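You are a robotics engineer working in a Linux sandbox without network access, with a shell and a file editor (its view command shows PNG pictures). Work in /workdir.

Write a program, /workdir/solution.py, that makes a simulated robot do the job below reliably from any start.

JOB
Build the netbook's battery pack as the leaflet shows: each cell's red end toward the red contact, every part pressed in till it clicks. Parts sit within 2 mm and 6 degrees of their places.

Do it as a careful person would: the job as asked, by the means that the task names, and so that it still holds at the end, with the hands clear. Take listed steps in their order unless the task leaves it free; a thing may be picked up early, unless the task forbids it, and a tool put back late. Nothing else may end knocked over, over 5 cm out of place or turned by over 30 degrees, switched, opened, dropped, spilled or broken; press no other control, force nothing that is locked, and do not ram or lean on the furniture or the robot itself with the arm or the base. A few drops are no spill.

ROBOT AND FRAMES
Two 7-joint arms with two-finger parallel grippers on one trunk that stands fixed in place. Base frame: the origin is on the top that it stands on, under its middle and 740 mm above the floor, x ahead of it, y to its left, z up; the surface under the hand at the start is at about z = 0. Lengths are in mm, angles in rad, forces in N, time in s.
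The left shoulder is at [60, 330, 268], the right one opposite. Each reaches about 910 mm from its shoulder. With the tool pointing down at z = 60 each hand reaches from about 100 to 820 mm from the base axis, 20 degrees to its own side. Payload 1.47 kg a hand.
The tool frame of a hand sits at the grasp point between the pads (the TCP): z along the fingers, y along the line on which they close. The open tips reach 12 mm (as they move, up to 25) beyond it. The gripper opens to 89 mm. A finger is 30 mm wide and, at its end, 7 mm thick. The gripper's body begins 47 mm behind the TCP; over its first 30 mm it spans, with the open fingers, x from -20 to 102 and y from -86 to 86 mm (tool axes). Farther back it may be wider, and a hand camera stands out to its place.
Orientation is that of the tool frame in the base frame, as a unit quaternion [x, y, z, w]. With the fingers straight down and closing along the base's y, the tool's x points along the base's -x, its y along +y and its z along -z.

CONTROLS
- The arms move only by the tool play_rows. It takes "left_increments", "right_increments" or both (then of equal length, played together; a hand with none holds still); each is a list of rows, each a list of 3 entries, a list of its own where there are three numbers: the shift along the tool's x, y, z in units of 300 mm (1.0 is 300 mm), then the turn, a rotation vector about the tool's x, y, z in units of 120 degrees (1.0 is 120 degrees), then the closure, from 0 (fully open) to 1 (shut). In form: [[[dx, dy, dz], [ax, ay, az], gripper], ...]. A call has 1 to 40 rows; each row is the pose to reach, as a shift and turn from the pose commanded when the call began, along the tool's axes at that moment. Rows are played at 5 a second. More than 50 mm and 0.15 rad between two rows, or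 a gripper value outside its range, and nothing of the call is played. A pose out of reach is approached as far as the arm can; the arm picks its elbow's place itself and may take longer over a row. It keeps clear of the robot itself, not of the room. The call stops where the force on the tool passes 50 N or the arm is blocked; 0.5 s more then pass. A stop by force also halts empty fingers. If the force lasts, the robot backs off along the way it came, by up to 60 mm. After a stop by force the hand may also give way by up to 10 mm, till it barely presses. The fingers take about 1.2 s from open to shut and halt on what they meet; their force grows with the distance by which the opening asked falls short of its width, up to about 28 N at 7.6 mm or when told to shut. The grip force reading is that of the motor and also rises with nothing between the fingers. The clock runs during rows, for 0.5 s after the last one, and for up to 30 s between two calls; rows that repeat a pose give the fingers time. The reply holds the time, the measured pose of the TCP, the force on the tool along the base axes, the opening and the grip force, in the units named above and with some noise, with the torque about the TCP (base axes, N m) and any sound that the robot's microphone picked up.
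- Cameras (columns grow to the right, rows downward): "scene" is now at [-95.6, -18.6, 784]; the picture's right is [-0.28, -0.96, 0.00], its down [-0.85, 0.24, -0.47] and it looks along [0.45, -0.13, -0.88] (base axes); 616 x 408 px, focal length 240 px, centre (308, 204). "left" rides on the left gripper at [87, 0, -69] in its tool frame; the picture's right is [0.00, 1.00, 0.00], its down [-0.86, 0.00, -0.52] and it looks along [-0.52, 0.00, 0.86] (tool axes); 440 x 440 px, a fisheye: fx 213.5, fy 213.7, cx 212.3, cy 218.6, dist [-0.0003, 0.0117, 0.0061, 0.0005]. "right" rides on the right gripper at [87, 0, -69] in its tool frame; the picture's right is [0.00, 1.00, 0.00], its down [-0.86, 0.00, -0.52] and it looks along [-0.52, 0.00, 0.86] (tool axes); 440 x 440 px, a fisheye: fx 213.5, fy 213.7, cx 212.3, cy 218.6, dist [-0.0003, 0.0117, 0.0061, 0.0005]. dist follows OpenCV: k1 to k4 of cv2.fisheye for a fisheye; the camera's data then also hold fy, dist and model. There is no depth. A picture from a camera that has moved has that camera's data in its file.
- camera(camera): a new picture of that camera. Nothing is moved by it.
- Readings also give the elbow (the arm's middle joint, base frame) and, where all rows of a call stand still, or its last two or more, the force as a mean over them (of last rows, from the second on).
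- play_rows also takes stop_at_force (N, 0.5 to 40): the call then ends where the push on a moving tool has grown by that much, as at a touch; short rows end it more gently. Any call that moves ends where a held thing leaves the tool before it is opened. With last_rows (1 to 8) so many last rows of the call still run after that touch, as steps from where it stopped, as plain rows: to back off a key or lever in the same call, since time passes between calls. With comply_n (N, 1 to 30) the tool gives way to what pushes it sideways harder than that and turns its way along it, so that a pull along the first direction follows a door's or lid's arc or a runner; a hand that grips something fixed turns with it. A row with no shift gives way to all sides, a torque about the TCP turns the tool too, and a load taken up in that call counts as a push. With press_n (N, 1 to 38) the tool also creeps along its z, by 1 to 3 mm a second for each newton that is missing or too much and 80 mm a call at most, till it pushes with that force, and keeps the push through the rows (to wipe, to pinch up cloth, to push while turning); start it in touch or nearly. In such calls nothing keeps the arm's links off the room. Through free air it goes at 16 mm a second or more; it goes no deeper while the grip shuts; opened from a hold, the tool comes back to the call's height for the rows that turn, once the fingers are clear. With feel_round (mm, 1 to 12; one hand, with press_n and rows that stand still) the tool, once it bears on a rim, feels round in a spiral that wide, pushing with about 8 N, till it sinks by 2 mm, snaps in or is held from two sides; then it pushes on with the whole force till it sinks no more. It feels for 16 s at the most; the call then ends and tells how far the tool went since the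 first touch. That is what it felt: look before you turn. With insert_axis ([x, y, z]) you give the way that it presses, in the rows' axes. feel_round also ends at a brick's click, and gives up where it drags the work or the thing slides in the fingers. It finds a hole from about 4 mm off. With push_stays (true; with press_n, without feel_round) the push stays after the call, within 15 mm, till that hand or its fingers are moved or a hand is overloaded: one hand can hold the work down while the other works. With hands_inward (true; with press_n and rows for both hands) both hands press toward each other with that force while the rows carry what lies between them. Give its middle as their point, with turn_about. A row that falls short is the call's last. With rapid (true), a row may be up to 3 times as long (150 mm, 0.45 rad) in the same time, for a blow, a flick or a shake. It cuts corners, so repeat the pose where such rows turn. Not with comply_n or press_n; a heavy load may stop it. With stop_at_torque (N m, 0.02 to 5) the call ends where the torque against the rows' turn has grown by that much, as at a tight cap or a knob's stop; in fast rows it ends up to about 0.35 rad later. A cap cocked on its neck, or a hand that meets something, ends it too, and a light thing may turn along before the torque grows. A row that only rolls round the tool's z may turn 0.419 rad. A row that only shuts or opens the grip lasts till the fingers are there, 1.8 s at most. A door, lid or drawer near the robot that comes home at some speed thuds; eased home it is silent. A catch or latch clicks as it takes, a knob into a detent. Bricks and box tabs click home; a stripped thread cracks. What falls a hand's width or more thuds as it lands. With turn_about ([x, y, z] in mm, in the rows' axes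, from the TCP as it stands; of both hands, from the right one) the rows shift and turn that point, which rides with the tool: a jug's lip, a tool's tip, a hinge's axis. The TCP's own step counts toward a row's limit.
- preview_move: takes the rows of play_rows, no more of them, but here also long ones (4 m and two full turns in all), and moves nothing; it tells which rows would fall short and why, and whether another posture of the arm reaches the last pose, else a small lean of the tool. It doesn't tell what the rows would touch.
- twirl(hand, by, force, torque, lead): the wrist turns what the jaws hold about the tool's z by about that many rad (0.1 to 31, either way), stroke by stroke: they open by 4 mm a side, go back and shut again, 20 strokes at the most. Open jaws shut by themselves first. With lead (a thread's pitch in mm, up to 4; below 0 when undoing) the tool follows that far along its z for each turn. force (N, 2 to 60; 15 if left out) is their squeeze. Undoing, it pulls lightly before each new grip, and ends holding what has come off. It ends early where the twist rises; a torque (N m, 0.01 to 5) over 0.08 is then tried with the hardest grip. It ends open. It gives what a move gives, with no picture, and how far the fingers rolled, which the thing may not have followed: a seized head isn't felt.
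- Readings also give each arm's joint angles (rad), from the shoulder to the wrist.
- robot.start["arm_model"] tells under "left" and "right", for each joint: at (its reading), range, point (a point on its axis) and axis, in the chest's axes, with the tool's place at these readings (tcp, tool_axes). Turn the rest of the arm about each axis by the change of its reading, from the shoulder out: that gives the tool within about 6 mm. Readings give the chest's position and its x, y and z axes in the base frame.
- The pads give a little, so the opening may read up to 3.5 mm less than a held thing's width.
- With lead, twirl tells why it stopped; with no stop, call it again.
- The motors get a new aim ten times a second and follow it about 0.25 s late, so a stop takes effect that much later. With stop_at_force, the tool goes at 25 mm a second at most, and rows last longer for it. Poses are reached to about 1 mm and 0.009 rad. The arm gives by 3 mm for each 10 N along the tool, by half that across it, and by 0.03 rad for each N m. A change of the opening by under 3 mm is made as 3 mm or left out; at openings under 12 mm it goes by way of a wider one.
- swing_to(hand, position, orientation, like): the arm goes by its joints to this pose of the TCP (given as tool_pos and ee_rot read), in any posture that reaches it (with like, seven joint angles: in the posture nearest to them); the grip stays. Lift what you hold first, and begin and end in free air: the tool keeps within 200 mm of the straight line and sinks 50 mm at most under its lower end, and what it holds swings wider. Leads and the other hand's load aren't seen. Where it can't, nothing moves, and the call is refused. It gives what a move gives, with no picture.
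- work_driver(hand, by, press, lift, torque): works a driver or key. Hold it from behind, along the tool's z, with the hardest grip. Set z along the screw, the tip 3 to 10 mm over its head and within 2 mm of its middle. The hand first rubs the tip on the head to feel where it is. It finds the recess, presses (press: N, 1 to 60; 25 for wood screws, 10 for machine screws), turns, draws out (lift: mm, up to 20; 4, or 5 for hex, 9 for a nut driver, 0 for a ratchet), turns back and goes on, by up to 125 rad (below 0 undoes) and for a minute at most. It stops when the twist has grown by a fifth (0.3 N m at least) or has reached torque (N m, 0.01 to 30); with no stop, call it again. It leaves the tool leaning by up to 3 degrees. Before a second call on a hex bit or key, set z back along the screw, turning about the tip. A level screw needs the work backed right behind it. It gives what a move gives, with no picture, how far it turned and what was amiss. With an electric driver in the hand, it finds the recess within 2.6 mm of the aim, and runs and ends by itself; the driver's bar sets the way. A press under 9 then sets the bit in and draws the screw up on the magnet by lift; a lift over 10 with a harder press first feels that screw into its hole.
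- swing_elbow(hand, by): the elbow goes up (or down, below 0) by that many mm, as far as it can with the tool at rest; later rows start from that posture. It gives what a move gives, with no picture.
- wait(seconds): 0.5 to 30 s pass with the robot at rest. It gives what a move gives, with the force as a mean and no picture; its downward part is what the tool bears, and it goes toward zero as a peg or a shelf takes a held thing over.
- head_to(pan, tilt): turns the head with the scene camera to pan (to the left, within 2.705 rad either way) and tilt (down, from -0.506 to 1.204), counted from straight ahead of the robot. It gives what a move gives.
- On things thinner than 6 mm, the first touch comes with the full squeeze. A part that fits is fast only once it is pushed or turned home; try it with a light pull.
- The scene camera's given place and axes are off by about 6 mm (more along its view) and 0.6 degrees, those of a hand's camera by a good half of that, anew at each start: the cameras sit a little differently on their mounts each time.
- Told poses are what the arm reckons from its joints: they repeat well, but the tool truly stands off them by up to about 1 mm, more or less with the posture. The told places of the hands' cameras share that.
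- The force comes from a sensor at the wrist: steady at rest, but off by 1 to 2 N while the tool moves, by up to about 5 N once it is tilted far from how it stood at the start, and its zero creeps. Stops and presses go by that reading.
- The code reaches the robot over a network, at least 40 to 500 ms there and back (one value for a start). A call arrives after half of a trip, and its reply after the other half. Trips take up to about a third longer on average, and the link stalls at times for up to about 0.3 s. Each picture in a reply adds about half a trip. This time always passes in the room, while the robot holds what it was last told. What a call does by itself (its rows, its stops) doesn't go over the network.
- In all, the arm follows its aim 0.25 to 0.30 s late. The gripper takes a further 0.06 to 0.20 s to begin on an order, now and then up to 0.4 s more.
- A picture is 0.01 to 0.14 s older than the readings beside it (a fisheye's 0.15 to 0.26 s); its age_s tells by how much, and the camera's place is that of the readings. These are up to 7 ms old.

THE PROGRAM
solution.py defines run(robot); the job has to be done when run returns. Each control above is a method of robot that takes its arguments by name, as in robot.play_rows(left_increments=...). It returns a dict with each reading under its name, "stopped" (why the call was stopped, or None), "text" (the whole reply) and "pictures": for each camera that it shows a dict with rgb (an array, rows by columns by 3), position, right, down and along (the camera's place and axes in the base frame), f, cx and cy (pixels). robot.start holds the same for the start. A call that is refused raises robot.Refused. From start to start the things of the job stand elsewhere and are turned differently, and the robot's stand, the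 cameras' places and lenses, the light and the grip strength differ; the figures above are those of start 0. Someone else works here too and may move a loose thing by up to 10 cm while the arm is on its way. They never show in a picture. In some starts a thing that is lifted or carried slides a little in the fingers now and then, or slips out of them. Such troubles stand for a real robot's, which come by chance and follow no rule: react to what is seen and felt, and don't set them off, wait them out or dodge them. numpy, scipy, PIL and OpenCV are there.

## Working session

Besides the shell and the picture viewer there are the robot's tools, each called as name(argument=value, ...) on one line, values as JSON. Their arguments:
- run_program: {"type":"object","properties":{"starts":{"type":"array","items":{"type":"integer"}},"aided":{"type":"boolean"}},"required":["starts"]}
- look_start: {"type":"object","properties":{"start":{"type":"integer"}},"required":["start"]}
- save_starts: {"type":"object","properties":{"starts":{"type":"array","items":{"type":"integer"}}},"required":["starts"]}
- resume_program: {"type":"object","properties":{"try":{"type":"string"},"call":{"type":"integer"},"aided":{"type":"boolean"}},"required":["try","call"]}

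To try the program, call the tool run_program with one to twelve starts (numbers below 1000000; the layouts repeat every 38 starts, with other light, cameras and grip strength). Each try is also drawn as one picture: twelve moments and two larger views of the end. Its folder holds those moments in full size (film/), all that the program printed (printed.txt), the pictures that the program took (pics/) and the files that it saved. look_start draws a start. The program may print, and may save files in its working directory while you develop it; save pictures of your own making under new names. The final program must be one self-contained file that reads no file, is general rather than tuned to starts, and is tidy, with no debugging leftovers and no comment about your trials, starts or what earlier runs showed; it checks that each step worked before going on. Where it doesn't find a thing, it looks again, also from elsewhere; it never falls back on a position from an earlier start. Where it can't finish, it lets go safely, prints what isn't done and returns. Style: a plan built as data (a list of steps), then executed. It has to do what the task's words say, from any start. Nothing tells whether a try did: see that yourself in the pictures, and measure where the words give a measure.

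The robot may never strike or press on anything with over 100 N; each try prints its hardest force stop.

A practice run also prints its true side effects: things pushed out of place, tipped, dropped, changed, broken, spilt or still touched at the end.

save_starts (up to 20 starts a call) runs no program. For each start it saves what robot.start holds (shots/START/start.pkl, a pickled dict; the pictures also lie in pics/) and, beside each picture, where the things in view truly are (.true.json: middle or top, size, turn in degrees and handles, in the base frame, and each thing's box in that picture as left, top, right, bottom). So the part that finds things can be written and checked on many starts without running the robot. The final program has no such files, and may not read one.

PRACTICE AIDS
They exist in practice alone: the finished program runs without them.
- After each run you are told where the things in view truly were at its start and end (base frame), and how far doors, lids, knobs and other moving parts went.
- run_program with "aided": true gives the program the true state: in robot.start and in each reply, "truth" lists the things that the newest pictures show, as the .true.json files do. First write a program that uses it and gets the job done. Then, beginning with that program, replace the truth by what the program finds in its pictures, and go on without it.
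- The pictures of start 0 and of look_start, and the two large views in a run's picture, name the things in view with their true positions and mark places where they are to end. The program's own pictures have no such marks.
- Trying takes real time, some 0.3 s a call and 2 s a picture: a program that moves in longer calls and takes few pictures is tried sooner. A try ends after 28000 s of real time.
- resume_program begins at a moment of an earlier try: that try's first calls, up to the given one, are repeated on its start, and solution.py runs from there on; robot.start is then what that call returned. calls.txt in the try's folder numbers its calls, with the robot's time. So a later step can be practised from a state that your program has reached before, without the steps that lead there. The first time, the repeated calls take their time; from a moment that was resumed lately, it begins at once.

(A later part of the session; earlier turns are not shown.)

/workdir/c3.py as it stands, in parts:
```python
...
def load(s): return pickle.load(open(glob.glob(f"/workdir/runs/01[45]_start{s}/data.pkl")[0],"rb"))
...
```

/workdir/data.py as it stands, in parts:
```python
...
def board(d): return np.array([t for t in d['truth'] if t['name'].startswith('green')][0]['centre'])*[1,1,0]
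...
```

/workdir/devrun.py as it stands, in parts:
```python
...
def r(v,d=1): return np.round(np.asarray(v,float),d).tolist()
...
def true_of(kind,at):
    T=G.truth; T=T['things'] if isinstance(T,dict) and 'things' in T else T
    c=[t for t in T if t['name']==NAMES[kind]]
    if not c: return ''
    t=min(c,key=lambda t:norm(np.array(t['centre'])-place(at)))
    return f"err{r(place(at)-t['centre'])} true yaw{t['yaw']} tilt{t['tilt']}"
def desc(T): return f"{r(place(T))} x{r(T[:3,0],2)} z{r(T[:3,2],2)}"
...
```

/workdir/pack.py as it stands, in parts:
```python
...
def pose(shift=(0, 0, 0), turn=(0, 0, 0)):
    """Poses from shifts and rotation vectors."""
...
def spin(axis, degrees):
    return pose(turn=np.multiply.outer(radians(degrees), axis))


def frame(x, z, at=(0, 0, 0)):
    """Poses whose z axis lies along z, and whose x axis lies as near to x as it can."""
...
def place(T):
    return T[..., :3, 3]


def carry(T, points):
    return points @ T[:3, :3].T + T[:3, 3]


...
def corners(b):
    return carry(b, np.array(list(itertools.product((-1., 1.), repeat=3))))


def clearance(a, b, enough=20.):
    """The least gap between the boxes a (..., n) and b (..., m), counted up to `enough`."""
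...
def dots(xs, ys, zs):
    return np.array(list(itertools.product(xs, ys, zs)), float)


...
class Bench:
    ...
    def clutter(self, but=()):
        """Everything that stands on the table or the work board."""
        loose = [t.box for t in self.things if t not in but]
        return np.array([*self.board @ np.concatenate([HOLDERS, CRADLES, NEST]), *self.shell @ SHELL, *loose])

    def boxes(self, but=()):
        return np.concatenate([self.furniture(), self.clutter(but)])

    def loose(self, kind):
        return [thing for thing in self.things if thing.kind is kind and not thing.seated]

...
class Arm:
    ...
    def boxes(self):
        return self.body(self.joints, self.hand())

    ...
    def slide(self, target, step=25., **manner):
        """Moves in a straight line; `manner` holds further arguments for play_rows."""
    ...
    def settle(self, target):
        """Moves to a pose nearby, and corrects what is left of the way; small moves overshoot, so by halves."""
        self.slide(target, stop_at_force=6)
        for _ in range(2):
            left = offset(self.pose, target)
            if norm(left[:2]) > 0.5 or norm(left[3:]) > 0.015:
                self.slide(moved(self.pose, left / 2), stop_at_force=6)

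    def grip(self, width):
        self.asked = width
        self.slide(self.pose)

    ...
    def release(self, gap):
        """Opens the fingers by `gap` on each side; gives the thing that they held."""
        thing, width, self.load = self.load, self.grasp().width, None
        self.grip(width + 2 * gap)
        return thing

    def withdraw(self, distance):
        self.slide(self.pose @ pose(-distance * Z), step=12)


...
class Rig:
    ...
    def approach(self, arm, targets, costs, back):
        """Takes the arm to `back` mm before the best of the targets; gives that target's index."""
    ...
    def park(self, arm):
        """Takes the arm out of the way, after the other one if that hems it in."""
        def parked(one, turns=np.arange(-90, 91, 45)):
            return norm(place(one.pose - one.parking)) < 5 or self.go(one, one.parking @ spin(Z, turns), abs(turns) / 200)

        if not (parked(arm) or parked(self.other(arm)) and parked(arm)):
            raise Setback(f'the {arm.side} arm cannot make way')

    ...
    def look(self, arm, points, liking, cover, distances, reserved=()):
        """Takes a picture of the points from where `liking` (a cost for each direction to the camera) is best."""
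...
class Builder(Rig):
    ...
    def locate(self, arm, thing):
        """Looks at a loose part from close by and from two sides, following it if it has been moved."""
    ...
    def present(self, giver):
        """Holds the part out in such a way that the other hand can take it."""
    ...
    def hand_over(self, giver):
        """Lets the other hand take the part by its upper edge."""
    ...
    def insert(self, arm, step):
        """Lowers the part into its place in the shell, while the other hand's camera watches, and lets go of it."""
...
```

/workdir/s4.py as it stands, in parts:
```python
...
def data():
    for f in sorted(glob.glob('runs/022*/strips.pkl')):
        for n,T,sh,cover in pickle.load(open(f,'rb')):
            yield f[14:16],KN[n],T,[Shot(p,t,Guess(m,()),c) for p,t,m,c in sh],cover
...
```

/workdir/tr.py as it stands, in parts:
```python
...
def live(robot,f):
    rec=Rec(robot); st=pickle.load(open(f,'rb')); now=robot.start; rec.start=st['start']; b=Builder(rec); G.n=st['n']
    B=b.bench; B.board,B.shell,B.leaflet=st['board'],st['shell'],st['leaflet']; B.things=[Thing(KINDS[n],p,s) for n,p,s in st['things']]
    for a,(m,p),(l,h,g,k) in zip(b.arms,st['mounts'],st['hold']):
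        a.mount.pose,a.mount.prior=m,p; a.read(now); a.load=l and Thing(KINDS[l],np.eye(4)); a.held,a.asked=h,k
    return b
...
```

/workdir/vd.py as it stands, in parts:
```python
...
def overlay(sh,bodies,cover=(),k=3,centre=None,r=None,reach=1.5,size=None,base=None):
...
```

```bash
cd /workdir/runs; for s in 88 97; do echo == $s; grep -B9 "SETBACK close_on" 026_start$s/log.txt | grep -v "swing\|rows.*feel 6" | cut -c1-190 | head -28; done
```

```text
== 88
#591 1016s   pick sup [0.8, 0.86, 0.72] moved [0.2, -0.1, -0.4, -0.0, -0.1, 0.0] err[0.1, 1.1, -0.4] true yaw-152.0 tilt11 lens[-0.2, 0.2, -0.3, -0.0, -0.0, -0.0] lens[-0.2, -0.4, -0.2, 0.1,
#591 1016s close_on right w18.0 gap5 cost7.7 tool [-16.2, 14.2, 24.6] x[-1.0, 0.0, 0.0] z[0.0, -0.5, -0.87]
#595 1021s    rows r n4 d[0.1, 0.8, 19.6] a[0.0, -0.3, -0.0] feel 4 -> [178.3, -425.0, 44.9] F[0.0, -0.2, -1.2] w28.1 
#596 1023s    rows r n1 d[-0.0, 0.0, 0.0] a[0.0, -0.0, -0.0] feel None -> [180.9, -428.6, 49.4] F[1.4, -2.5, 9.6] w0.0 
#597 1025s    rows r n1 d[-0.0, 0.0, 0.0] a[-0.0, 0.0, -0.0] feel None -> [180.8, -428.5, 49.2] F[0.4, -0.1, -1.2] w28.1 
#598 1026s    rows r n3 d[-0.0, 0.0, -35.0] a[-0.0, 0.0, -0.0] feel None -> [186.5, -440.3, 75.7] F[0.1, 0.0, -1.5] w28.1 
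#598 1026s SETBACK close_on the fingers missed the cell
--
#647 1119s   pick sup [0.78, 0.87, 0.75] moved [0.1, -0.1, -0.5, -0.0, -0.1, 0.1] err[-0.1, 0.0, -0.4] true yaw-152.0 tilt11 lens[-0.2, 0.2, -0.3, -0.0, -0.0, -0.0] lens[-0.2, -0.4, -0.2, 0.
#647 1119s close_on right w18.0 gap5 cost7.7 tool [-16.2, 14.2, 24.6] x[-1.0, 0.0, 0.0] z[0.0, -0.5, -0.87]
#650 1124s    rows r n4 d[-0.3, 0.0, 19.9] a[0.0, -0.1, 0.0] feel 4 -> [178.0, -425.1, 45.4] F[0.6, -0.4, -1.3] w28.1 
#651 1125s    rows r n1 d[-0.0, 0.0, 0.0] a[-0.0, -0.0, -0.0] feel None -> [179.9, -427.7, 49.4] F[1.2, -2.3, 9.5] w0.0 
#652 1127s    rows r n1 d[0.0, -0.0, -0.0] a[-0.0, -0.0, -0.0] feel None -> [179.8, -427.6, 49.3] F[0.5, -0.1, -1.6] w28.1 
#653 1128s    rows r n3 d[-0.0, 0.0, -35.0] a[0.0, -0.0, -0.0] feel None -> [186.2, -440.6, 75.7] F[0.6, -0.1, -1.3] w28.1 
#653 1128s SETBACK close_on the fingers missed the cell
--
#665 1151s   pick sup [0.78, 0.84, 0.76] moved [0.2, -0.8, -0.4, -0.1, -0.0, -0.0] err[0.4, 0.7, -0.3] true yaw-152.0 tilt11 lens[-0.3, 0.1, -0.4, 0.0, -0.0, -0.0] lens[-0.1, -0.6, -0.3, 0.1
#665 1151s close_on right w18.0 gap5 cost7.7 tool [-16.2, 14.2, 24.6] x[1.0, 0.0, 0.0] z[0.0, -0.5, -0.87]
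#669 1156s    rows r n4 d[0.0, -0.3, 19.7] a[0.1, 0.1, -0.0] feel 4 -> [177.7, -424.5, 44.8] F[-0.1, -0.2, -1.7] w28.1 
#670 1158s    rows r n1 d[-0.0, 0.0, 0.0] a[0.0, 0.0, -0.0] feel None -> [179.8, -427.7, 49.3] F[0.1, -3.0, 10.0] w0.0 
#671 1160s    rows r n1 d[-0.0, 0.0, 0.0] a[0.0, 0.0, -0.0] feel None -> [179.8, -427.6, 49.2] F[0.1, -0.2, -1.3] w28.1 
#672 1161s    rows r n3 d[-0.0, 0.0, -35.0] a[-0.0, 0.0, 0.0] feel None -> [186.0, -440.1, 75.4] F[0.3, 0.0, -1.4] w28.1 
#672 1161s SETBACK close_on the fingers missed the cell
--
#736 1282s   pick sup [0.29, 0.59, 0.18] moved [0.6, 0.5, -0.9, 0.0, 0.1, 0.2] err[0.9, 2.6, 5.2] true yaw-90.0 tilt34 lens[-0.2, 0.0, -0.0, -0.0, -0.0, -0.0] lens[-0.1, -0.3, -0.1, 0.0, -0.
#736 1282s close_on right w65.0 gap5 cost9.4 tool [0.0, 5.6, 25.7] x[0.0, 1.0, 0.0] z[0.0, -0.0, -1.0]
#740 1287s    rows r n5 d[0.4, 0.2, 20.6] a[0.1, -0.1, 0.0] feel 4 -> [281.4, -93.9, 53.2] F[-0.1, 0.1, -1.1] w74.5 
#741 1290s    rows r n1 d[0.0, 0.0, 0.0] a[-0.0, -0.0, -0.0] feel None -> [283.3, -94.3, 56.7] F[0.9, -5.7, 7.9] w0.0 
== 97
#409 688s    rows l n1 d[-0.0, 0.0, 0.0] a[-0.0, 0.0, -0.0] feel None -> [381.8, 186.4, 94.1] F[0.2, -0.1, -0.2] w50.6 
#412 691s   pick sup [0.75, 0.67, 0.72] moved [0.2, 0.1, 0.1, -0.1, 0.1, -0.0] err[-0.2, 0.4, 0.3] true yaw46.0 tilt90 lens[0.1, -0.0, -0.1, 0.0, 0.0, 0.0] lens[0.2, 0.1, 0.0, -0.0, 0.0, 0.0
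#412 691s close_on left w41.0 gap5 cost3.4 tool [0.0, 24.2, -6.0] x[0.0, 0.0, -1.0] z[0.0, -1.0, 0.0]
#414 695s    rows l n3 d[0.4, -0.1, 14.3] a[0.3, 0.2, -0.0] feel 4 -> [467.4, 146.9, 39.8] F[0.4, -0.3, 0.0] w50.6 
#415 697s    rows l n1 d[0.0, 0.0, 0.0] a[-0.0, -0.0, -0.0] feel None -> [468.8, 146.2, 41.4] F[1.1, -1.1, 2.9] w0.0 
#416 699s    rows l n1 d[-0.0, 0.0, 0.0] a[0.0, -0.0, 0.0] feel None -> [467.3, 146.9, 39.6] F[0.0, -0.3, 1.0] w50.9 
#417 700s    rows l n3 d[-0.0, 0.0, -35.0] a[0.0, 0.0, 0.0] feel None -> [467.6, 147.0, 74.6] F[0.0, -0.1, -0.6] w50.9 
#417 700s SETBACK close_on the fingers missed the yellow contact
```

```bash
cd /workdir/runs; for s in 78 97; do echo == $s; grep -n -B8 -A3 "50 N\|passed\|too large\|overload" 026_start$s/log.txt | cut -c1-170 | head -16; done; grep -h "stopped" 026_start*/log.txt | sed 's/.*stopped/stopped/; s/[0-9]\+/N/g; s/left\|right/H/g' | cut -c1-70 | sort | uniq -c
```

```text
== 78
716-#640 1115s    rows l n2 d[0.1, -0.2, -10.0] a[-0.0, -0.0, -0.0] feel None -> [325.1, -44.1, 68.0] F[0.5, -0.2, -0.3] w28.1 
717-#641 1117s    rows l n1 d[0.0, 0.0, 0.0] a[-0.0, -0.0, -0.0] feel None -> [324.9, -44.2, 68.5] F[0.6, -0.3, -0.4] w0.0 
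718-#641 1117s push left 
719-#642 1118s    rows l n1 d[1.7, -0.7, 4.9] a[-1.0, -0.3, -0.5] feel 6 -> [326.2, -45.6, 63.4] F[0.6, -0.2, -0.4] w0.0 
720-#643 1118s    rows l n1 d[0.2, 0.3, -0.1] a[-0.0, 0.0, 0.0] feel 6 -> [324.9, -46.5, 63.4] F[0.6, -0.1, -0.3] w0.0 
721-#644 1119s    rows l n1 d[-0.3, -0.4, -0.1] a[-0.0, 0.0, 0.0] feel 6 -> [326.4, -46.4, 63.1] F[0.5, -0.2, -0.4] w0.0 
722-#645 1121s    rows l n3 d[-0.4, 0.7, 7.9] a[-0.1, 0.1, 0.0] feel 3 -> [325.2, -45.5, 56.5] F[0.4, 0.3, 2.3] w0.0 
723-#646 1122s    rows l n1 d[0.4, -0.4, 1.5] a[-0.1, 0.1, 0.0] feel None -> [325.4, -45.5, 56.4] F[0.2, 1.3, 4.7] w0.0 
724:#647 1123s    rows l n1 d[0.2, -0.2, 1.5] a[-0.1, 0.1, 0.0] feel None -> [326.5, -45.8, 56.8] F[0.9, -0.5, 0.5] w0.0 stopped in row 1 (left hand): the force on the to
725-#648 1124s    rows l n4 d[-0.5, 0.9, -38.0] a[-0.0, 0.0, 0.0] feel None -> [325.6, -44.5, 94.8] F[0.6, -0.2, -0.4] w0.0 
726-#648 1124s ===== right front cell cpu 239
727-#648 1124s locate right 
== 97
754-#710 1170s    rows r n3 d[-0.1, -0.0, -10.1] a[0.0, -0.0, 0.0] feel None -> [325.0, -116.5, 69.4] F[-0.4, 0.1, 0.1] w24.0 
755-#711 1171s    rows r n1 d[-0.0, 0.0, 0.0] a[0.0, -0.0, 0.0] feel None -> [325.1, -116.5, 69.4] F[-0.4, 0.1, 0.1] w0.0 
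756-#711 1171s push right 
757-#712 1172s    rows r n1 d[-0.7, 0.5, 5.7] a[-0.0, 0.5, 0.6] feel 6 -> [325.6, -117.2, 63.2] F[-0.4, 0.0, 0.3] w0.0 
758-#713 1174s    rows r n3 d[0.0, 0.0, 8.0] a[0.0, 0.0, 0.1] feel 3 -> [325.6, -116.6, 56.6] F[-0.3, 0.3, 0.5] w0.0 stopped in row 3 (right hand): the force on the tool 
759-#714 1174s    rows r n1 d[-0.5, 0.0, 1.5] a[0.0, 0.0, 0.1] feel None -> [326.0, -117.1, 56.5] F[-0.4, 1.1, 2.6] w0.0 
760-#715 1175s    rows r n1 d[0.1, -0.4, 1.5] a[0.1, -0.1, -0.3] feel None -> [325.9, -117.1, 56.4] F[-0.8, -1.0, 8.1] w0.0 
761-#716 1176s    rows r n1 d[-0.3, -0.3, 1.5] a[0.1, -0.1, 0.1] feel None -> [326.1, -117.1, 56.3] F[-0.8, -2.0, 10.5] w0.0 
762:#717 1177s    rows r n1 d[-0.4, -0.5, 1.5] a[0.2, -0.1, 0.1] feel None -> [327.0, -118.2, 57.0] F[0.0, 0.1, 0.6] w8.3 stopped in row 1 (right hand): the force on the 
763-#718 1179s    rows r n4 d[1.1, 1.0, -41.0] a[0.0, -0.0, -0.0] feel None -> [326.8, -116.3, 97.8] F[-0.6, 0.1, 0.2] w0.0 
764-#718 1179s ===== lid cpu 261
765-#718 1179s locate right 
      5 stopped (H hand): the held thing H the tool; the commanded pose is now
      5 stopped in row N (H hand): it sank and bears again, or i
      2 stopped in row N (H hand): it sank and bears again, or i heard: snap
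      9 stopped in row N (H hand): it sank and bears again, or is
      3 stopped in row N (H hand): it sank and bears again, or is heard: snap
      5 stopped in row N (H hand): the force on the tool change
     74 stopped in row N (H hand): the force on the tool changed
     33 stopped in row N (H hand): the force on the tool changed 
     11 stopped in row N (H hand): the force on the tool changed heard: snap
      1 stopped in row N (H hand): the force on the tool passed  heard: snap
      1 stopped in row N (H hand): the force on the tool passed i heard: snap
      3 stopped in row N (H hand): the held thing H the tool;
      1 stopped in row N (H hand): the held thing H the tool; 
```

```bash
cd /workdir; cat tr.py ed.py vd.py | head -60; ls runs/026_start94/state*.pkl | head -30 | tr '\n' ' '; grep -n "=====" runs/026_start94/log.txt | head -4;  sed -n 55,64p runs/026_start94/calls.txt
```

```text
"test helper: a Builder on the live robot from a saved state"
import sys; sys.path.insert(0,'/workdir')
import devrun,pickle
from devrun import *
def live(robot,f):
    rec=Rec(robot); st=pickle.load(open(f,'rb')); now=robot.start; rec.start=st['start']; b=Builder(rec); G.n=st['n']
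    B=b.bench; B.board,B.shell,B.leaflet=st['board'],st['shell'],st['leaflet']; B.things=[Thing(KINDS[n],p,s) for n,p,s in st['things']]
    for a,(m,p),(l,h,g,k) in zip(b.arms,st['mounts'],st['hold']):
        a.mount.pose,a.mount.prior=m,p; a.read(now); a.load=l and Thing(KINDS[l],np.eye(4)); a.held,a.asked=h,k
    return b
def rows(arm,target,n,**k):
    by=offset(arm.pose,target); st=[inv(arm.pose)@moved(arm.pose,by*(i+1)/n) for i in range(n)]
    R=[[(place(s)/300).tolist(),(turn_of(s)/radians(120)).tolist(),float(np.clip(1-arm.asked/OPEN,0,1))] for s in st]
    return arm.call('play_rows',**{arm.side+'_increments':R},**k)
def sub(f,a,b):
    f=[x for x in __import__('glob').glob('src/*.py')+__import__('glob').glob('*.py') if x.startswith(('src/'+f,f))][0]
    s=open(f).read(); assert s.count(a)>=1,(f,a); open(f,'w').write(s.replace(a,b,1))
"vision dev helpers"
from pack import *
import glob,pickle

CAMERA = frame(Y, (-0.52, 0, 0.86), (87, 0, -69))
np.set_printoptions(suppress=True,linewidth=200,precision=2)
def toldcam(p):
    M=np.array([p['right'],p['down'],p['along']],float).T; u,_,v=np.linalg.svd(M); T=pose(p['position']); T[:3,:3]=u@v; return T
def mk(d,bytool=True):
    mounts={s:Guess(np.eye(4),(2.5,2.5,6,.35,.35,.35)) for s in('left','right')}; shots=[]
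    for s in d['shots']:
        sh=Shot(s['picture'],s['pose']@CAMERA if bytool else toldcam(s['picture']),mounts[s['side']],s['cover']); sh.tag=s['tag']; sh.side=s['side']; sh.raw=s; shots.append(sh)
    return mounts,shots
def overlay(sh,bodies,cover=(),k=3,centre=None,r=None,reach=1.5,size=None,base=None):
    if centre is None: o=np.zeros(2); W=sh.rgb.shape[1]*k; H=sh.rgb.shape[0]*k
    else:
        c=sh.project(np.array(centre,float)); o=c-r; k=size/(2*r); W=H=size
    M=np.array([[k,0,-o[0]*k],[0,k,-o[1]*k]],float)
    src=np.clip(sh.rgb*1.2,0,255).astype(np.uint8) if base is None else np.dstack([np.uint8(255*sh.likeness(base))]*3)
    im=cv2.warpAffine(src,M,(W,H),flags=cv2.INTER_CUBIC)
    for b,col in ((b,c) for b in bodies for c in b.shape):
        P,N=sh.outline(b,col,cover)
        if len(P)<3: continue
        miss,clear,grain=sh.edges(col,P,N,reach)
        for p,q,c in zip((sh.project(P)-o)*k,(sh.project(P+N*miss[:,None])-o)*k,clear):
            if c>.3: cv2.line(im,tuple(np.int32(p*16)),tuple(np.int32(q*16)),(255,0,255),1,cv2.LINE_AA,4)
            cv2.circle(im,tuple(np.int32(p*16)),12,(0,255,255) if c>.3 else (255,60,0),-1,cv2.LINE_AA,4)
    return im
runs/026_start94/state0.pkl runs/026_start94/state111.pkl runs/026_start94/state119.pkl runs/026_start94/state184.pkl runs/026_start94/state231.pkl runs/026_start94/state283.pkl runs/026_start94/state337.pkl runs/026_start94/state384.pkl runs/026_start94/state430.pkl runs/026_start94/state476.pkl runs/026_start94/state522.pkl runs/026_start94/state581.pkl runs/026_start94/state62.pkl runs/026_start94/state628.pkl runs/026_start94/state674.pkl runs/026_start94/state730.pkl runs/026_start94/state77.pkl runs/026_start94/state791.pkl runs/026_start94/state810.pkl runs/026_start94/state857.pkl 2:#0 0s =====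 protection board cpu 1
50:#62 126s ===== protection board cpu 92
68:#77 147s ===== protection board cpu 94
108:#111 189s ===== protection board cpu 96
55 116.1 s play_rows
56 118.2 s swing_to
57 119.3 s wait
58 119.5 s camera
59 121.3 s play_rows
60 122.7 s play_rows
61 124.2 s play_rows
62 126.0 s play_rows
63 128.4 s swing_to
64 130.8 s swing_to
```

```bash
cd /workdir; cat > solution.py <<'E'
import sys; sys.path.insert(0,'/workdir')
from tr import *
def run(robot):
    b=live(robot,'/workdir/runs/026_start94/state62.pkl'); Lf,R=b.arms; B=b.bench; data=[]
    b.present(Lf); part=Lf.pose@Lf.held; print('part',desc(part),'y',r(part[:3,1],2))
    for w in (0,):
        s=b.look(R,corners(part@CIRCUIT.box),lambda way:12*(1+way@part[:3,1]),np.concatenate([B.boxes(),Lf.boxes()[:-1]]),(135,160,200))
        print('eye',r(carry(inv(part),place(s.camera)))); data.append((part,s))
    b.hand_over(Lf); b.park(Lf)
    ours=inv(R.held); rest=spin(X,-45)
    parts=np.array([B.board@pose(spot)@spin(Z,yaw)@rest for yaw in range(0,360,45) for spot in dots(range(-110,111,20),range(-340,341,20),[24])])
    room=clearance((parts@CIRCUIT.box)[:,None],B.clutter(),45)
    part=parts[b.approach(R,parts@ours,np.where(room>15,45-room,np.inf),45)]
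    R.slide(pose(-2*Z)@part@ours,step=5,stop_at_force=3); th=R.release(6); R.withdraw(45); th.pose=part
    spot=place(part); print(r(spot))
    for lk,d in ((lambda way:12*abs(way[:,2]-.87),(135,160)),(lambda way:12*abs(way[:,2]-1),(135,160)),(lambda way:12*abs(way[:,2]-.9),(290,))):
        s=b.look(R,corners(part@CIRCUIT.box),lk,B.boxes(),d); data.append((part,s))
    print(true_of(CIRCUIT,part))
    pickle.dump(data,open('data.pkl','wb'))
    for kind,by,f in ((RED,(-25,0,0),4),(RED,(0,25,0),8),(BLACK,(-25,0,0),3)):
        t=B.loose(kind)[0]; b.park(R); b.locate(Lf,t); print('before',desc(t.pose)); Lf.grip(0)
        top=place(t.pose)+(2.5+tip(0))*Z; T=frame(np.outer((1,-1),t.pose[:3,0]),-Z,top); T=T[b.approach(Lf,T,np.zeros(2),20)]
        Lf.slide(pose(-3*Z)@T,step=3,stop_at_force=2)
        Lf.slide(pose(by)@Lf.pose,step=4,press_n=f); print(r(Lf.force),r(place(Lf.pose-T)))
        Lf.withdraw(30)
        b.locate(Lf,t); print('after',desc(t.pose))
E
```

```text
(no output)
```

resume_program(try="runs/026_start94", call=62, aided=true)

```text
start 94: the program ran to its end; ended at 269 s after 94 calls; force stops 1, the hardest at 50 N; side effects: none; picture: runs/027_start94/film.png
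truly, at the start (base frame, mm): black contact middle [380.0, 174.0, 15.0], turned -1.0 degrees; link contact middle [415.0, 175.0, 25.0], turned -90.0 degrees; link contact middle [409.0, 340.0, 13.0], turned 90.0 degrees; red contact middle [374.0, 280.0, 15.0], turned -23.0 degrees; lithium cell middle [457.0, -210.0, 21.0], turned -116.0 degrees; lithium cell middle [437.0, -380.0, 21.0], turned -163.0 degrees; lithium cell middle [344.0, -182.0, 21.0], turned -162.0 degrees; lithium cell middle [411.0, -483.0, 9.0], turned -180.0 degrees; lithium cell middle [239.0, 59.0, 21.0], turned -49.0 degrees; lithium cell middle [201.0, -204.0, 21.0], turned -8.0 degrees; protection board middle [300.0, 225.0, 15.0], turned 78.0 degrees; blade connector middle [193.0, 163.0, 15.0], turned 160.0 degrees; battery lid middle [440.0, -45.0, 19.0], turned -90.0 degrees; battery leaflet middle [609.0, -41.0, 133.0], turned -91.0 degrees; battery shell middle [330.0, -45.0, 23.0], turned -90.0 degrees; green work board middle [340.0, -45.0, 10.0], turned -90.0 degrees
truly, at the end (base frame, mm): black contact middle [381.0, 174.0, 15.0], turned -34.0 degrees; link contact middle [415.0, 175.0, 25.0], turned -90.0 degrees; link contact middle [409.0, 340.0, 12.0], turned 90.0 degrees; red contact middle [374.0, 280.0, 15.0], turned -45.0 degrees; lithium cell middle [457.0, -210.0, 21.0], turned -116.0 degrees; lithium cell middle [437.0, -380.0, 21.0], turned -163.0 degrees; lithium cell middle [344.0, -182.0, 21.0], turned -162.0 degrees; lithium cell middle [411.0, -483.0, 9.0], turned -180.0 degrees; lithium cell middle [239.0, 59.0, 21.0], turned -49.0 degrees; lithium cell middle [201.0, -204.0, 21.0], turned -8.0 degrees; protection board middle [234.0, -84.0, 15.0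], turned 88.0 degrees; blade connector middle [193.0, 163.0, 15.0], turned 160.0 degrees; battery lid middle [440.0, -45.0, 19.0], turned -90.0 degrees; battery shell middle [330.0, -45.0, 23.0], turned -90.0 degrees; green work board middle [340.0, -45.0, 10.0], turned -90.0 degrees; battery leaflet middle [609.0, -41.0, 133.0], turned -91.0 degrees
part [400.2, 145.1, 79.7] x[0.97, 0.19, 0.14] z[0.04, -0.71, 0.7] y [-0.23, 0.68, 0.7]
eye [-28.1, -101.9, 119.8]
[229.8, -85.1, 24.0]
err[-4.2, -1.1, 9.0] true yaw88.0 tilt90
before [374.4, 278.9, 14.9] x[0.4, 0.92, -0.0] z[0.92, -0.4, -0.0]
[-0.3, 0.8, 0.5] [-25.0, -0.2, -2.7]
after [374.5, 280.2, 14.3] x[0.39, 0.92, -0.0] z[0.92, -0.39, -0.0]
before [374.3, 279.6, 14.5] x[0.39, 0.92, 0.0] z[0.92, -0.39, -0.0]
[-1.2, 0.6, 2.1] [0.3, 9.5, -0.1]
after [374.2, 280.2, 14.7] x[0.39, 0.92, -0.0] z[0.92, -0.39, -0.0]
before [380.0, 173.4, 14.4] x[0.01, 1.0, -0.01] z[1.0, -0.01, 0.0]
[0.5, 0.9, 0.6] [-24.8, -0.2, -0.9]
after [380.5, 173.2, 15.0] x[0.01, 1.0, -0.0] z[1.0, -0.01, -0.0]
```

```bash
cd /workdir; grep -v "swing\|  find" runs/027_start94/log.txt | tail -32 | cut -c1-200; cat > /tmp/v.py <<'E'
import sys; sys.path.insert(0,'/workdir')
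from vd import *
D=pickle.load(open('runs/027_start94/data.pkl','rb')); ims=[];ims2=[];ims3=[]
for part,s in D:
    d=norm(place(s.camera-part)); k=dict(centre=place(part),r=float(215*75/d),size=400)
    ims.append(overlay(s,[],(),**k)); ims2.append(overlay(s,[],(),base='lacquer',**k)); ims3.append(overlay(s,[],(),base='circuit',**k))
cv2.imwrite('/tmp/a.png',np.vstack([np.hstack(i) for i in (ims,ims2,ims3)])[...,::-1])
E
python /tmp/v.py
```

```text
#76 148s   gauge sup [0.74, 0.11] moved [-0.5, -0.4, -0.0, -0.1, 0.3, 1.5] err[-0.6, -0.4, -0.4] true yaw-170.0 tilt136 lens[-0.1, 0.1, 0.1, -0.0, -0.0, 0.0] lens[-1.8, -0.2, -0.1, 0.0, -0.1, -0.0]
#76 148s   orient FLIPPED 0.01
#77 149s    rows r n1 d[0.0, 0.0, 0.0] a[0.0, 0.0, 0.0] feel None -> [396.1, 103.7, 119.0] F[0.0, -0.2, -0.1] w17.3 
#77 149s close_on right w7.0 gap5.0 cost0.5 tool [-6.0, 0.0, 26.6] x[1.0, 0.0, 0.0] z[0.0, 0.0, -1.0]
#78 151s    rows r n1 d[-0.3, 0.4, 14.0] a[-0.1, -0.2, -1.8] feel 6 -> [394.8, 113.8, 109.2] F[-0.2, -0.3, 0.0] w16.6 
#79 151s    rows r n1 d[0.2, 0.4, -0.1] a[0.0, -0.1, 0.1] feel 6 -> [395.9, 113.5, 109.1] F[-0.2, -0.3, 0.0] w16.6 
#80 152s    rows r n1 d[-0.3, 0.1, 0.0] a[0.1, -0.1, 0.1] feel 6 -> [395.8, 113.5, 109.1] F[-0.3, -0.2, -0.1] w16.6 
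#81 154s    rows r n4 d[-0.6, 0.2, 16.1] a[0.1, -0.2, 0.2] feel 4 -> [393.8, 123.9, 96.6] F[-0.2, -0.1, 0.1] w16.6 
#82 155s    rows r n1 d[0.0, -0.0, -0.0] a[0.0, -0.0, 0.0] feel None -> [393.8, 124.2, 96.8] F[-0.3, 0.3, 0.1] w6.7 
#83 156s    rows l n1 d[0.0, 0.0, 0.0] a[0.0, 0.0, 0.0] feel None -> [432.5, 169.1, 102.7] F[0.3, 2.0, 1.3] w30.1 
#84 158s    rows l n4 d[0.0, 0.0, -40.0] a[-0.0, -0.0, 0.0] feel None -> [434.5, 198.3, 131.1] F[0.3, 2.1, 1.0] w30.1 
#88 169s    rows r n10 d[-0.7, -1.3, 46.2] a[0.1, -0.3, 0.1] feel 3 -> [249.0, -77.6, 42.2] F[0.5, -0.4, 0.4] w6.7 stopped in row 10 (right hand): the force on the tool change
#89 171s    rows r n1 d[-0.0, 0.0, 0.0] a[0.0, 0.0, -0.0] feel None -> [249.0, -77.6, 42.2] F[0.0, -0.4, -0.1] w19.8 
#90 172s    rows r n4 d[0.0, 0.0, -45.0] a[0.0, 0.0, -0.0] feel None -> [281.3, -78.5, 74.0] F[-0.1, -0.4, 0.0] w19.8 
#101 185s locate left 
#108 196s    rows l n1 d[0.0, 0.0, 0.0] a[0.0, -0.0, -0.0] feel None -> [319.8, 271.1, 93.1] F[-1.8, -1.6, -0.1] w0.0 
#111 201s    rows l n8 d[0.0, 0.5, 22.9] a[0.0, 0.0, -0.1] feel 2 -> [374.5, 279.1, 41.5] F[-0.5, 0.6, 1.5] w0.0 stopped in row 8 (left hand): the force on the tool changed 
#112 204s    rows l n7 d[-10.0, -22.9, -0.0] a[-0.0, -0.0, 0.0] feel None -> [349.4, 278.7, 39.4] F[-0.3, 0.8, 0.5] w0.0 
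#113 205s    rows l n3 d[0.0, 0.0, -30.0] a[-0.0, -0.0, 0.0] feel None -> [349.7, 278.8, 69.8] F[-0.1, 0.7, 0.2] w0.0 
#113 205s locate left 
#119 212s locate left 
#126 225s    rows l n1 d[0.0, -0.0, 0.0] a[-0.0, -0.0, -0.0] feel None -> [375.0, 214.9, 88.1] F[-1.2, -0.3, 0.8] w0.0 
#128 229s    rows l n8 d[0.0, 0.2, 23.1] a[-0.2, 0.1, 0.1] feel 2 -> [374.9, 279.9, 41.8] F[0.1, 1.0, 0.3] w0.0 stopped in row 8 (left hand): the force on the tool changed 
#129 230s    rows l n7 d[23.0, -9.7, -0.0] a[-0.0, 0.0, 0.0] feel None -> [374.6, 289.1, 41.6] F[-1.2, 0.6, 2.1] w0.0 stopped in row 5 (left hand): the force on the tool passed i
#130 232s    rows l n3 d[-0.0, -0.0, -30.0] a[-0.0, 0.0, 0.0] feel None -> [375.3, 289.2, 71.8] F[-0.2, 0.6, 0.5] w0.0 
#130 232s locate left 
#136 239s locate left 
#143 252s    rows l n1 d[0.0, -0.0, 0.0] a[-0.0, -0.0, -0.0] feel None -> [299.1, 95.3, 77.5] F[-0.4, -0.5, 0.3] w0.0 
#146 257s    rows l n8 d[-0.4, 0.4, 23.0] a[-0.2, -0.2, -0.1] feel 2 -> [380.6, 173.2, 41.6] F[0.0, 0.5, 0.8] w0.0 stopped in row 8 (left hand): the force on the tool changed 
#147 259s    rows l n7 d[-0.2, -25.0, 0.0] a[-0.0, -0.0, 0.0] feel None -> [355.2, 173.2, 40.7] F[0.5, 0.9, 0.6] w0.0 
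#148 260s    rows l n3 d[0.0, 0.0, -30.0] a[0.0, -0.0, 0.0] feel None -> [355.1, 173.4, 70.1] F[0.1, 0.9, 0.5] w0.0 
#148 260s locate left 
```

View /tmp/a.png

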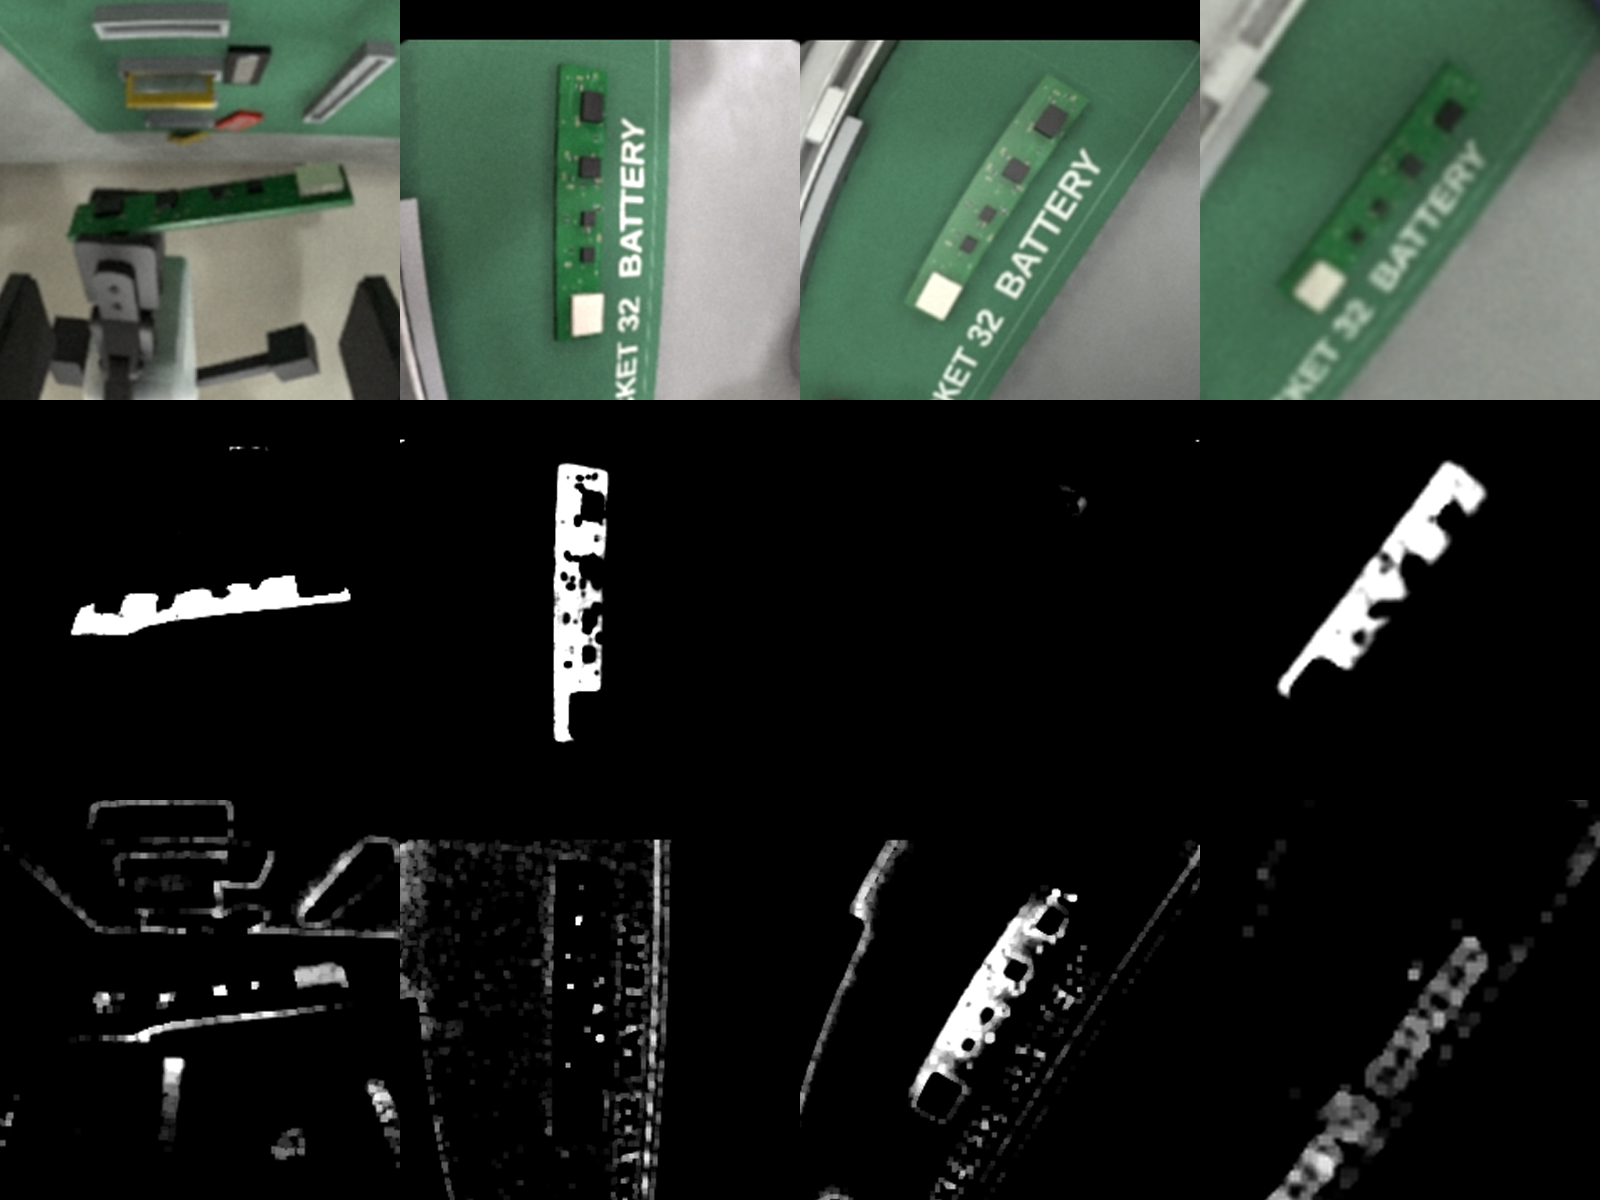

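```bash
cd /workdir; cat > solution.py <<'E'
import sys; sys.path.insert(0,'/workdir')
from tr import *
def run(robot):
    b=live(robot,'/workdir/runs/026_start76/state58.pkl'); Lf,R=b.arms; B=b.bench
    for kind,by,f,lean in ((CIRCUIT,(0,12,0),2,0),(CIRCUIT,(0,12,0),4,0),(CIRCUIT,(0,12,0),3,25),(RED,(-12,0,0),3,0),(RED,(-12,0,0),3,25)):
        t=B.loose(kind)[0]; print('before',desc(t.pose)); Lf.grip(0)
        top=place(t.pose)+kind.size[1]/2*Z; T=frame(np.outer((1,-1),t.pose[:3,0]),-Z,top)@spin(X,lean)@pose(-(tip(0)+7*np.sin(radians(lean)))*Z); T=T[b.approach(Lf,T,np.zeros(2),20)]
        Lf.slide(pose(-3*Z)@T,step=3,stop_at_force=2)
        Lf.slide(pose(-f*Z)@Lf.pose); print('pressed',r(Lf.force),r(place(Lf.pose-T)))
        for k in range(3):
            Lf.slide(pose(np.array(by)/3)@Lf.pose,step=2); print(r(Lf.force),r(place(Lf.pose-T)))
        Lf.withdraw(30)
        b.locate(Lf,t); print('after',desc(t.pose))
E
```

```text
(no output)
```

resume_program(try="runs/026_start76", call=58, aided=true)

```text
start 76: the program crashed; ended at 125 s after 1 calls; force stops 0; side effects: none; picture: runs/028_start76/film.png
truly, at the start (base frame, mm): black contact middle [365.0, 25.0, 25.0], turned -90.0 degrees; link contact middle [255.0, 8.0, 15.0], turned -149.0 degrees; link contact middle [385.0, 228.0, 15.0], turned 90.0 degrees; red contact middle [333.0, 157.0, 15.0], turned 36.0 degrees; lithium cell middle [374.0, -340.0, 26.0], turned -90.0 degrees; lithium cell middle [452.0, -419.0, 18.0], turned 176.0 degrees; lithium cell middle [299.0, -340.0, 26.0], turned -90.0 degrees; lithium cell middle [250.0, -508.0, 21.0], turned 130.0 degrees; lithium cell middle [156.0, -35.0, 21.0], turned 74.0 degrees; lithium cell middle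 [169.0, -514.0, 21.0], turned -15.0 degrees; protection board middle [266.0, 253.0, 3.0], turned 3.0 degrees; blade connector middle [127.0, 38.0, 3.0], turned 90.0 degrees; battery lid middle [390.0, -145.0, 19.0], turned -90.0 degrees; battery leaflet middle [565.0, -130.0, 133.0], turned -90.0 degrees; battery shell middle [280.0, -145.0, 23.0], turned -90.0 degrees; green work board middle [290.0, -145.0, 10.0], turned -90.0 degrees
truly, at the end (base frame, mm): black contact middle [365.0, 25.0, 25.0], turned -90.0 degrees; link contact middle [255.0, 8.0, 15.0], turned -149.0 degrees; link contact middle [385.0, 228.0, 15.0], turned 90.0 degrees; red contact middle [333.0, 157.0, 15.0], turned 36.0 degrees; lithium cell middle [374.0, -340.0, 26.0], turned -90.0 degrees; lithium cell middle [452.0, -419.0, 18.0], turned 176.0 degrees; lithium cell middle [299.0, -340.0, 26.0], turned -90.0 degrees; lithium cell middle [250.0, -508.0, 21.0], turned 130.0 degrees; lithium cell middle [156.0, -35.0, 21.0], turned 74.0 degrees; lithium cell middle [169.0, -514.0, 21.0], turned -15.0 degrees; protection board middle [266.0, 253.0, 3.0], turned 3.0 degrees; blade connector middle [127.0, 38.0, 3.0], turned 90.0 degrees; battery lid middle [390.0, -145.0, 19.0], turned -90.0 degrees; battery shell middle [280.0, -145.0, 23.0], turned -90.0 degrees; green work board middle [290.0, -145.0, 10.0], turned -90.0 degrees
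before [266.4, 253.3, 3.2] x[1.0, 0.05, -0.01] z[0.05, -1.0, -0.01]
Traceback (most recent call last):
  File "solution.py", line 7, in run
    top=place(t.pose)+kind.size[1]/2*Z; T=frame(np.outer((1,-1),t.pose[:3,0]),-Z,top)@spin(X,lean)@pose(-(tip(0)+7*np.sin(radians(lean)))*Z); T=T[b.approach(Lf,T,np.zeros(2),20)]
                                                                                                                                                  ~~~~~~~~~~^^^^^^^^^^^^^^^^^^^^^
  File "/workdir/pack.py", line 937, in approach
    raise Setback(f'the {arm.side} hand cannot get there')
pack.Setback: the left hand cannot get there
```

```bash
cd /workdir; cat > solution.py <<'E'
import sys; sys.path.insert(0,'/workdir')
from tr import *
def run(robot):
    b=live(robot,'/workdir/runs/026_start76/state58.pkl'); Lf,R=b.arms; B=b.bench
    for a in b.arms: a.limits[5,0]=0.15
    b.park(Lf); Lf=R
    for kind,by,f,lean in ((CIRCUIT,(0,12,0),2,0),(CIRCUIT,(0,12,0),4,0),(CIRCUIT,(0,12,0),3,25),(RED,(-12,0,0),3,0),(RED,(-12,0,0),3,25)):
      try:
        t=B.loose(kind)[0]; print('before',desc(t.pose)); Lf.grip(0)
        top=place(t.pose)+kind.size[1]/2*Z; T=frame(np.outer((1,-1),t.pose[:3,0]),-Z,top)@spin(X,lean)@pose(-(tip(0)+7*np.sin(radians(lean)))*Z); T=T[b.approach(Lf,T,np.zeros(2),20)]
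        Lf.slide(pose(-3*Z)@T,step=3,stop_at_force=2)
        Lf.slide(pose(-f*Z)@Lf.pose); print('pressed',r(Lf.force),r(place(Lf.pose-T)))
        for k in range(3):
            Lf.slide(pose(np.array(by)/3)@Lf.pose,step=2); print(r(Lf.force),r(place(Lf.pose-T)))
        Lf.withdraw(30)
        b.locate(Lf,t); print('after',desc(t.pose))
      except Setback as e: print(e)
E
```

```text
(no output)
```

resume_program(try="runs/026_start76", call=58, aided=true)

```text
start 76: the program ran to its end; ended at 171 s after 33 calls; force stops 0; side effects: none; picture: runs/029_start76/film.png
truly, at the start (base frame, mm): black contact middle [365.0, 25.0, 25.0], turned -90.0 degrees; link contact middle [255.0, 8.0, 15.0], turned -149.0 degrees; link contact middle [385.0, 228.0, 15.0], turned 90.0 degrees; red contact middle [333.0, 157.0, 15.0], turned 36.0 degrees; lithium cell middle [374.0, -340.0, 26.0], turned -90.0 degrees; lithium cell middle [452.0, -419.0, 18.0], turned 176.0 degrees; lithium cell middle [299.0, -340.0, 26.0], turned -90.0 degrees; lithium cell middle [250.0, -508.0, 21.0], turned 130.0 degrees; lithium cell middle [156.0, -35.0, 21.0], turned 74.0 degrees; lithium cell middle [169.0, -514.0, 21.0], turned -15.0 degrees; protection board middle [266.0, 253.0, 3.0], turned 3.0 degrees; blade connector middle [127.0, 38.0, 3.0], turned 90.0 degrees; battery lid middle [390.0, -145.0, 19.0], turned -90.0 degrees; battery leaflet middle [565.0, -130.0, 133.0], turned -90.0 degrees; battery shell middle [280.0, -145.0, 23.0], turned -90.0 degrees; green work board middle [290.0, -145.0, 10.0], turned -90.0 degrees
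truly, at the end (base frame, mm): black contact middle [365.0, 25.0, 25.0], turned -90.0 degrees; link contact middle [255.0, 8.0, 15.0], turned -149.0 degrees; link contact middle [385.0, 228.0, 15.0], turned 90.0 degrees; red contact middle [333.0, 157.0, 15.0], turned -54.0 degrees; lithium cell middle [374.0, -340.0, 26.0], turned -90.0 degrees; lithium cell middle [452.0, -419.0, 18.0], turned 176.0 degrees; lithium cell middle [299.0, -340.0, 26.0], turned -90.0 degrees; lithium cell middle [250.0, -508.0, 21.0], turned 130.0 degrees; lithium cell middle [156.0, -35.0, 21.0], turned 74.0 degrees; lithium cell middle [169.0, -514.0, 21.0], turned -15.0 degrees; protection board middle [266.0, 253.0, 3.0], turned 3.0 degrees; blade connector middle [127.0, 38.0, 3.0], turned 90.0 degrees; battery lid middle [390.0, -145.0, 19.0], turned -90.0 degrees; green work board middle [290.0, -145.0, 10.0], turned -90.0 degrees; battery shell middle [280.0, -145.0, 23.0], turned -90.0 degrees; battery leaflet middle [565.0, -130.0, 133.0], turned -90.0 degrees
before [266.4, 253.3, 3.2] x[1.0, 0.05, -0.01] z[0.05, -1.0, -0.01]
the right hand cannot get there
before [266.4, 253.3, 3.2] x[1.0, 0.05, -0.01] z[0.05, -1.0, -0.01]
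the right hand cannot get there
before [266.4, 253.3, 3.2] x[1.0, 0.05, -0.01] z[0.05, -1.0, -0.01]
the right hand cannot get there
before [333.3, 157.5, 15.0] x[-0.61, 0.79, 0.0] z[0.79, 0.61, 0.0]
pressed [-1.1, -3.1, 5.9] [-0.1, 0.2, -0.1]
[3.5, -1.3, 4.6] [-1.1, 0.3, 0.2]
[3.5, -1.3, 5.2] [-5.9, 0.4, -0.0]
[3.6, -1.3, 5.6] [-9.8, 0.4, -0.1]
after [332.6, 157.7, 15.3] x[-0.6, 0.8, -0.0] z[0.8, 0.6, 0.0]
before [332.6, 157.7, 15.3] x[-0.6, 0.8, -0.0] z[0.8, 0.6, 0.0]
pressed [0.5, -2.3, 6.0] [1.3, 1.9, -1.0]
[4.1, -1.1, 4.8] [-0.2, 1.4, -1.0]
[3.8, -1.3, 4.4] [-5.0, 1.9, -1.0]
[4.4, -1.3, 5.0] [-8.9, 2.1, -1.0]
after [333.2, 158.0, 15.3] x[-0.6, 0.8, 0.0] z[0.8, 0.6, -0.0]
```

```bash
cd /workdir
for k in blade cell lid; do echo $k $(cat runs/026_start*/log.txt | awk -v k=$k '/=====/{f=index($0,k)} f&&/orient/{print $5}' | sort -n | head -14); done
cat > solution.py <<'E'
import sys; sys.path.insert(0,'/workdir')
from tr import *
def run(robot):
    b=live(robot,'/workdir/runs/026_start76/state58.pkl'); Lf,R=b.arms; B=b.bench
    for a in b.arms: a.limits[5,0]=0.15
    b.park(Lf); R.grip(20)
    for out in (5,8,9.5,11,12.5,14):
        T=B.board@frame(np.outer((1,-1),Y),-Z,(-150-10-out,-20,tip(20)+16)); T=T[b.approach(R,T,np.zeros(2),10)] if out==5 else T[(inv(R.pose)@T)[:,0,0].argmax()]
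        R.settle(T); R.slide(pose(-18*Z)@T,step=2,stop_at_force=2.5)
        q=carry(inv(B.board),place(R.pose)); print(out,'edge is',r(-150-q[0]-R.width/2),'beyond the pad; tip z',r(q[2]-tip(R.width)),r(R.force))
        R.slide(T)
E
```

```text
blade 0.0 0.01 0.02 0.03 0.03 0.05 0.07 0.08 0.08 0.09 0.29 0.3 0.33 0.35
cell 0.0 0.0 0.0 0.0 0.0 0.0 0.0 0.0 0.01 0.01 0.04 0.45 0.48 0.49
lid 0.8 0.81 0.83 0.86 0.86 0.93
```

resume_program(try="runs/026_start76", call=58)

```text
start 76: the program crashed; ended at 127 s after 2 calls; force stops 0; side effects: none; picture: runs/030_start76/film.png
truly, at the start (base frame, mm): black contact middle [365.0, 25.0, 25.0], turned -90.0 degrees; link contact middle [255.0, 8.0, 15.0], turned -149.0 degrees; link contact middle [385.0, 228.0, 15.0], turned 90.0 degrees; red contact middle [333.0, 157.0, 15.0], turned 36.0 degrees; lithium cell middle [374.0, -340.0, 26.0], turned -90.0 degrees; lithium cell middle [452.0, -419.0, 18.0], turned 176.0 degrees; lithium cell middle [299.0, -340.0, 26.0], turned -90.0 degrees; lithium cell middle [250.0, -508.0, 21.0], turned 130.0 degrees; lithium cell middle [156.0, -35.0, 21.0], turned 74.0 degrees; lithium cell middle [169.0, -514.0, 21.0], turned -15.0 degrees; protection board middle [266.0, 253.0, 3.0], turned 3.0 degrees; blade connector middle [127.0, 38.0, 3.0], turned 90.0 degrees; battery lid middle [390.0, -145.0, 19.0], turned -90.0 degrees; battery leaflet middle [565.0, -130.0, 133.0], turned -90.0 degrees; battery shell middle [280.0, -145.0, 23.0], turned -90.0 degrees; green work board middle [290.0, -145.0, 10.0], turned -90.0 degrees
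truly, at the end (base frame, mm): black contact middle [365.0, 25.0, 25.0], turned -90.0 degrees; link contact middle [255.0, 8.0, 15.0], turned -149.0 degrees; link contact middle [385.0, 228.0, 15.0], turned 90.0 degrees; red contact middle [333.0, 157.0, 15.0], turned 36.0 degrees; lithium cell middle [374.0, -340.0, 26.0], turned -90.0 degrees; lithium cell middle [452.0, -419.0, 18.0], turned 176.0 degrees; lithium cell middle [299.0, -340.0, 26.0], turned -90.0 degrees; lithium cell middle [250.0, -508.0, 21.0], turned 130.0 degrees; lithium cell middle [156.0, -35.0, 21.0], turned 74.0 degrees; lithium cell middle [169.0, -514.0, 21.0], turned -15.0 degrees; protection board middle [266.0, 253.0, 3.0], turned 3.0 degrees; blade connector middle [127.0, 38.0, 3.0], turned 90.0 degrees; battery lid middle [390.0, -145.0, 19.0], turned -90.0 degrees
Traceback (most recent call last):
  File "solution.py", line 8, in run
    T=B.board@frame(np.outer((1,-1),Y),-Z,(-150-10-out,-20,tip(20)+16)); T=T[b.approach(R,T,np.zeros(2),10)] if out==5 else T[(inv(R.pose)@T)[:,0,0].argmax()]
                                                                             ~~~~~~~~~~^^^^^^^^^^^^^^^^^^^^
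  File "/workdir/pack.py", line 937, in approach
    raise Setback(f'the {arm.side} hand cannot get there')
pack.Setback: the right hand cannot get there
```

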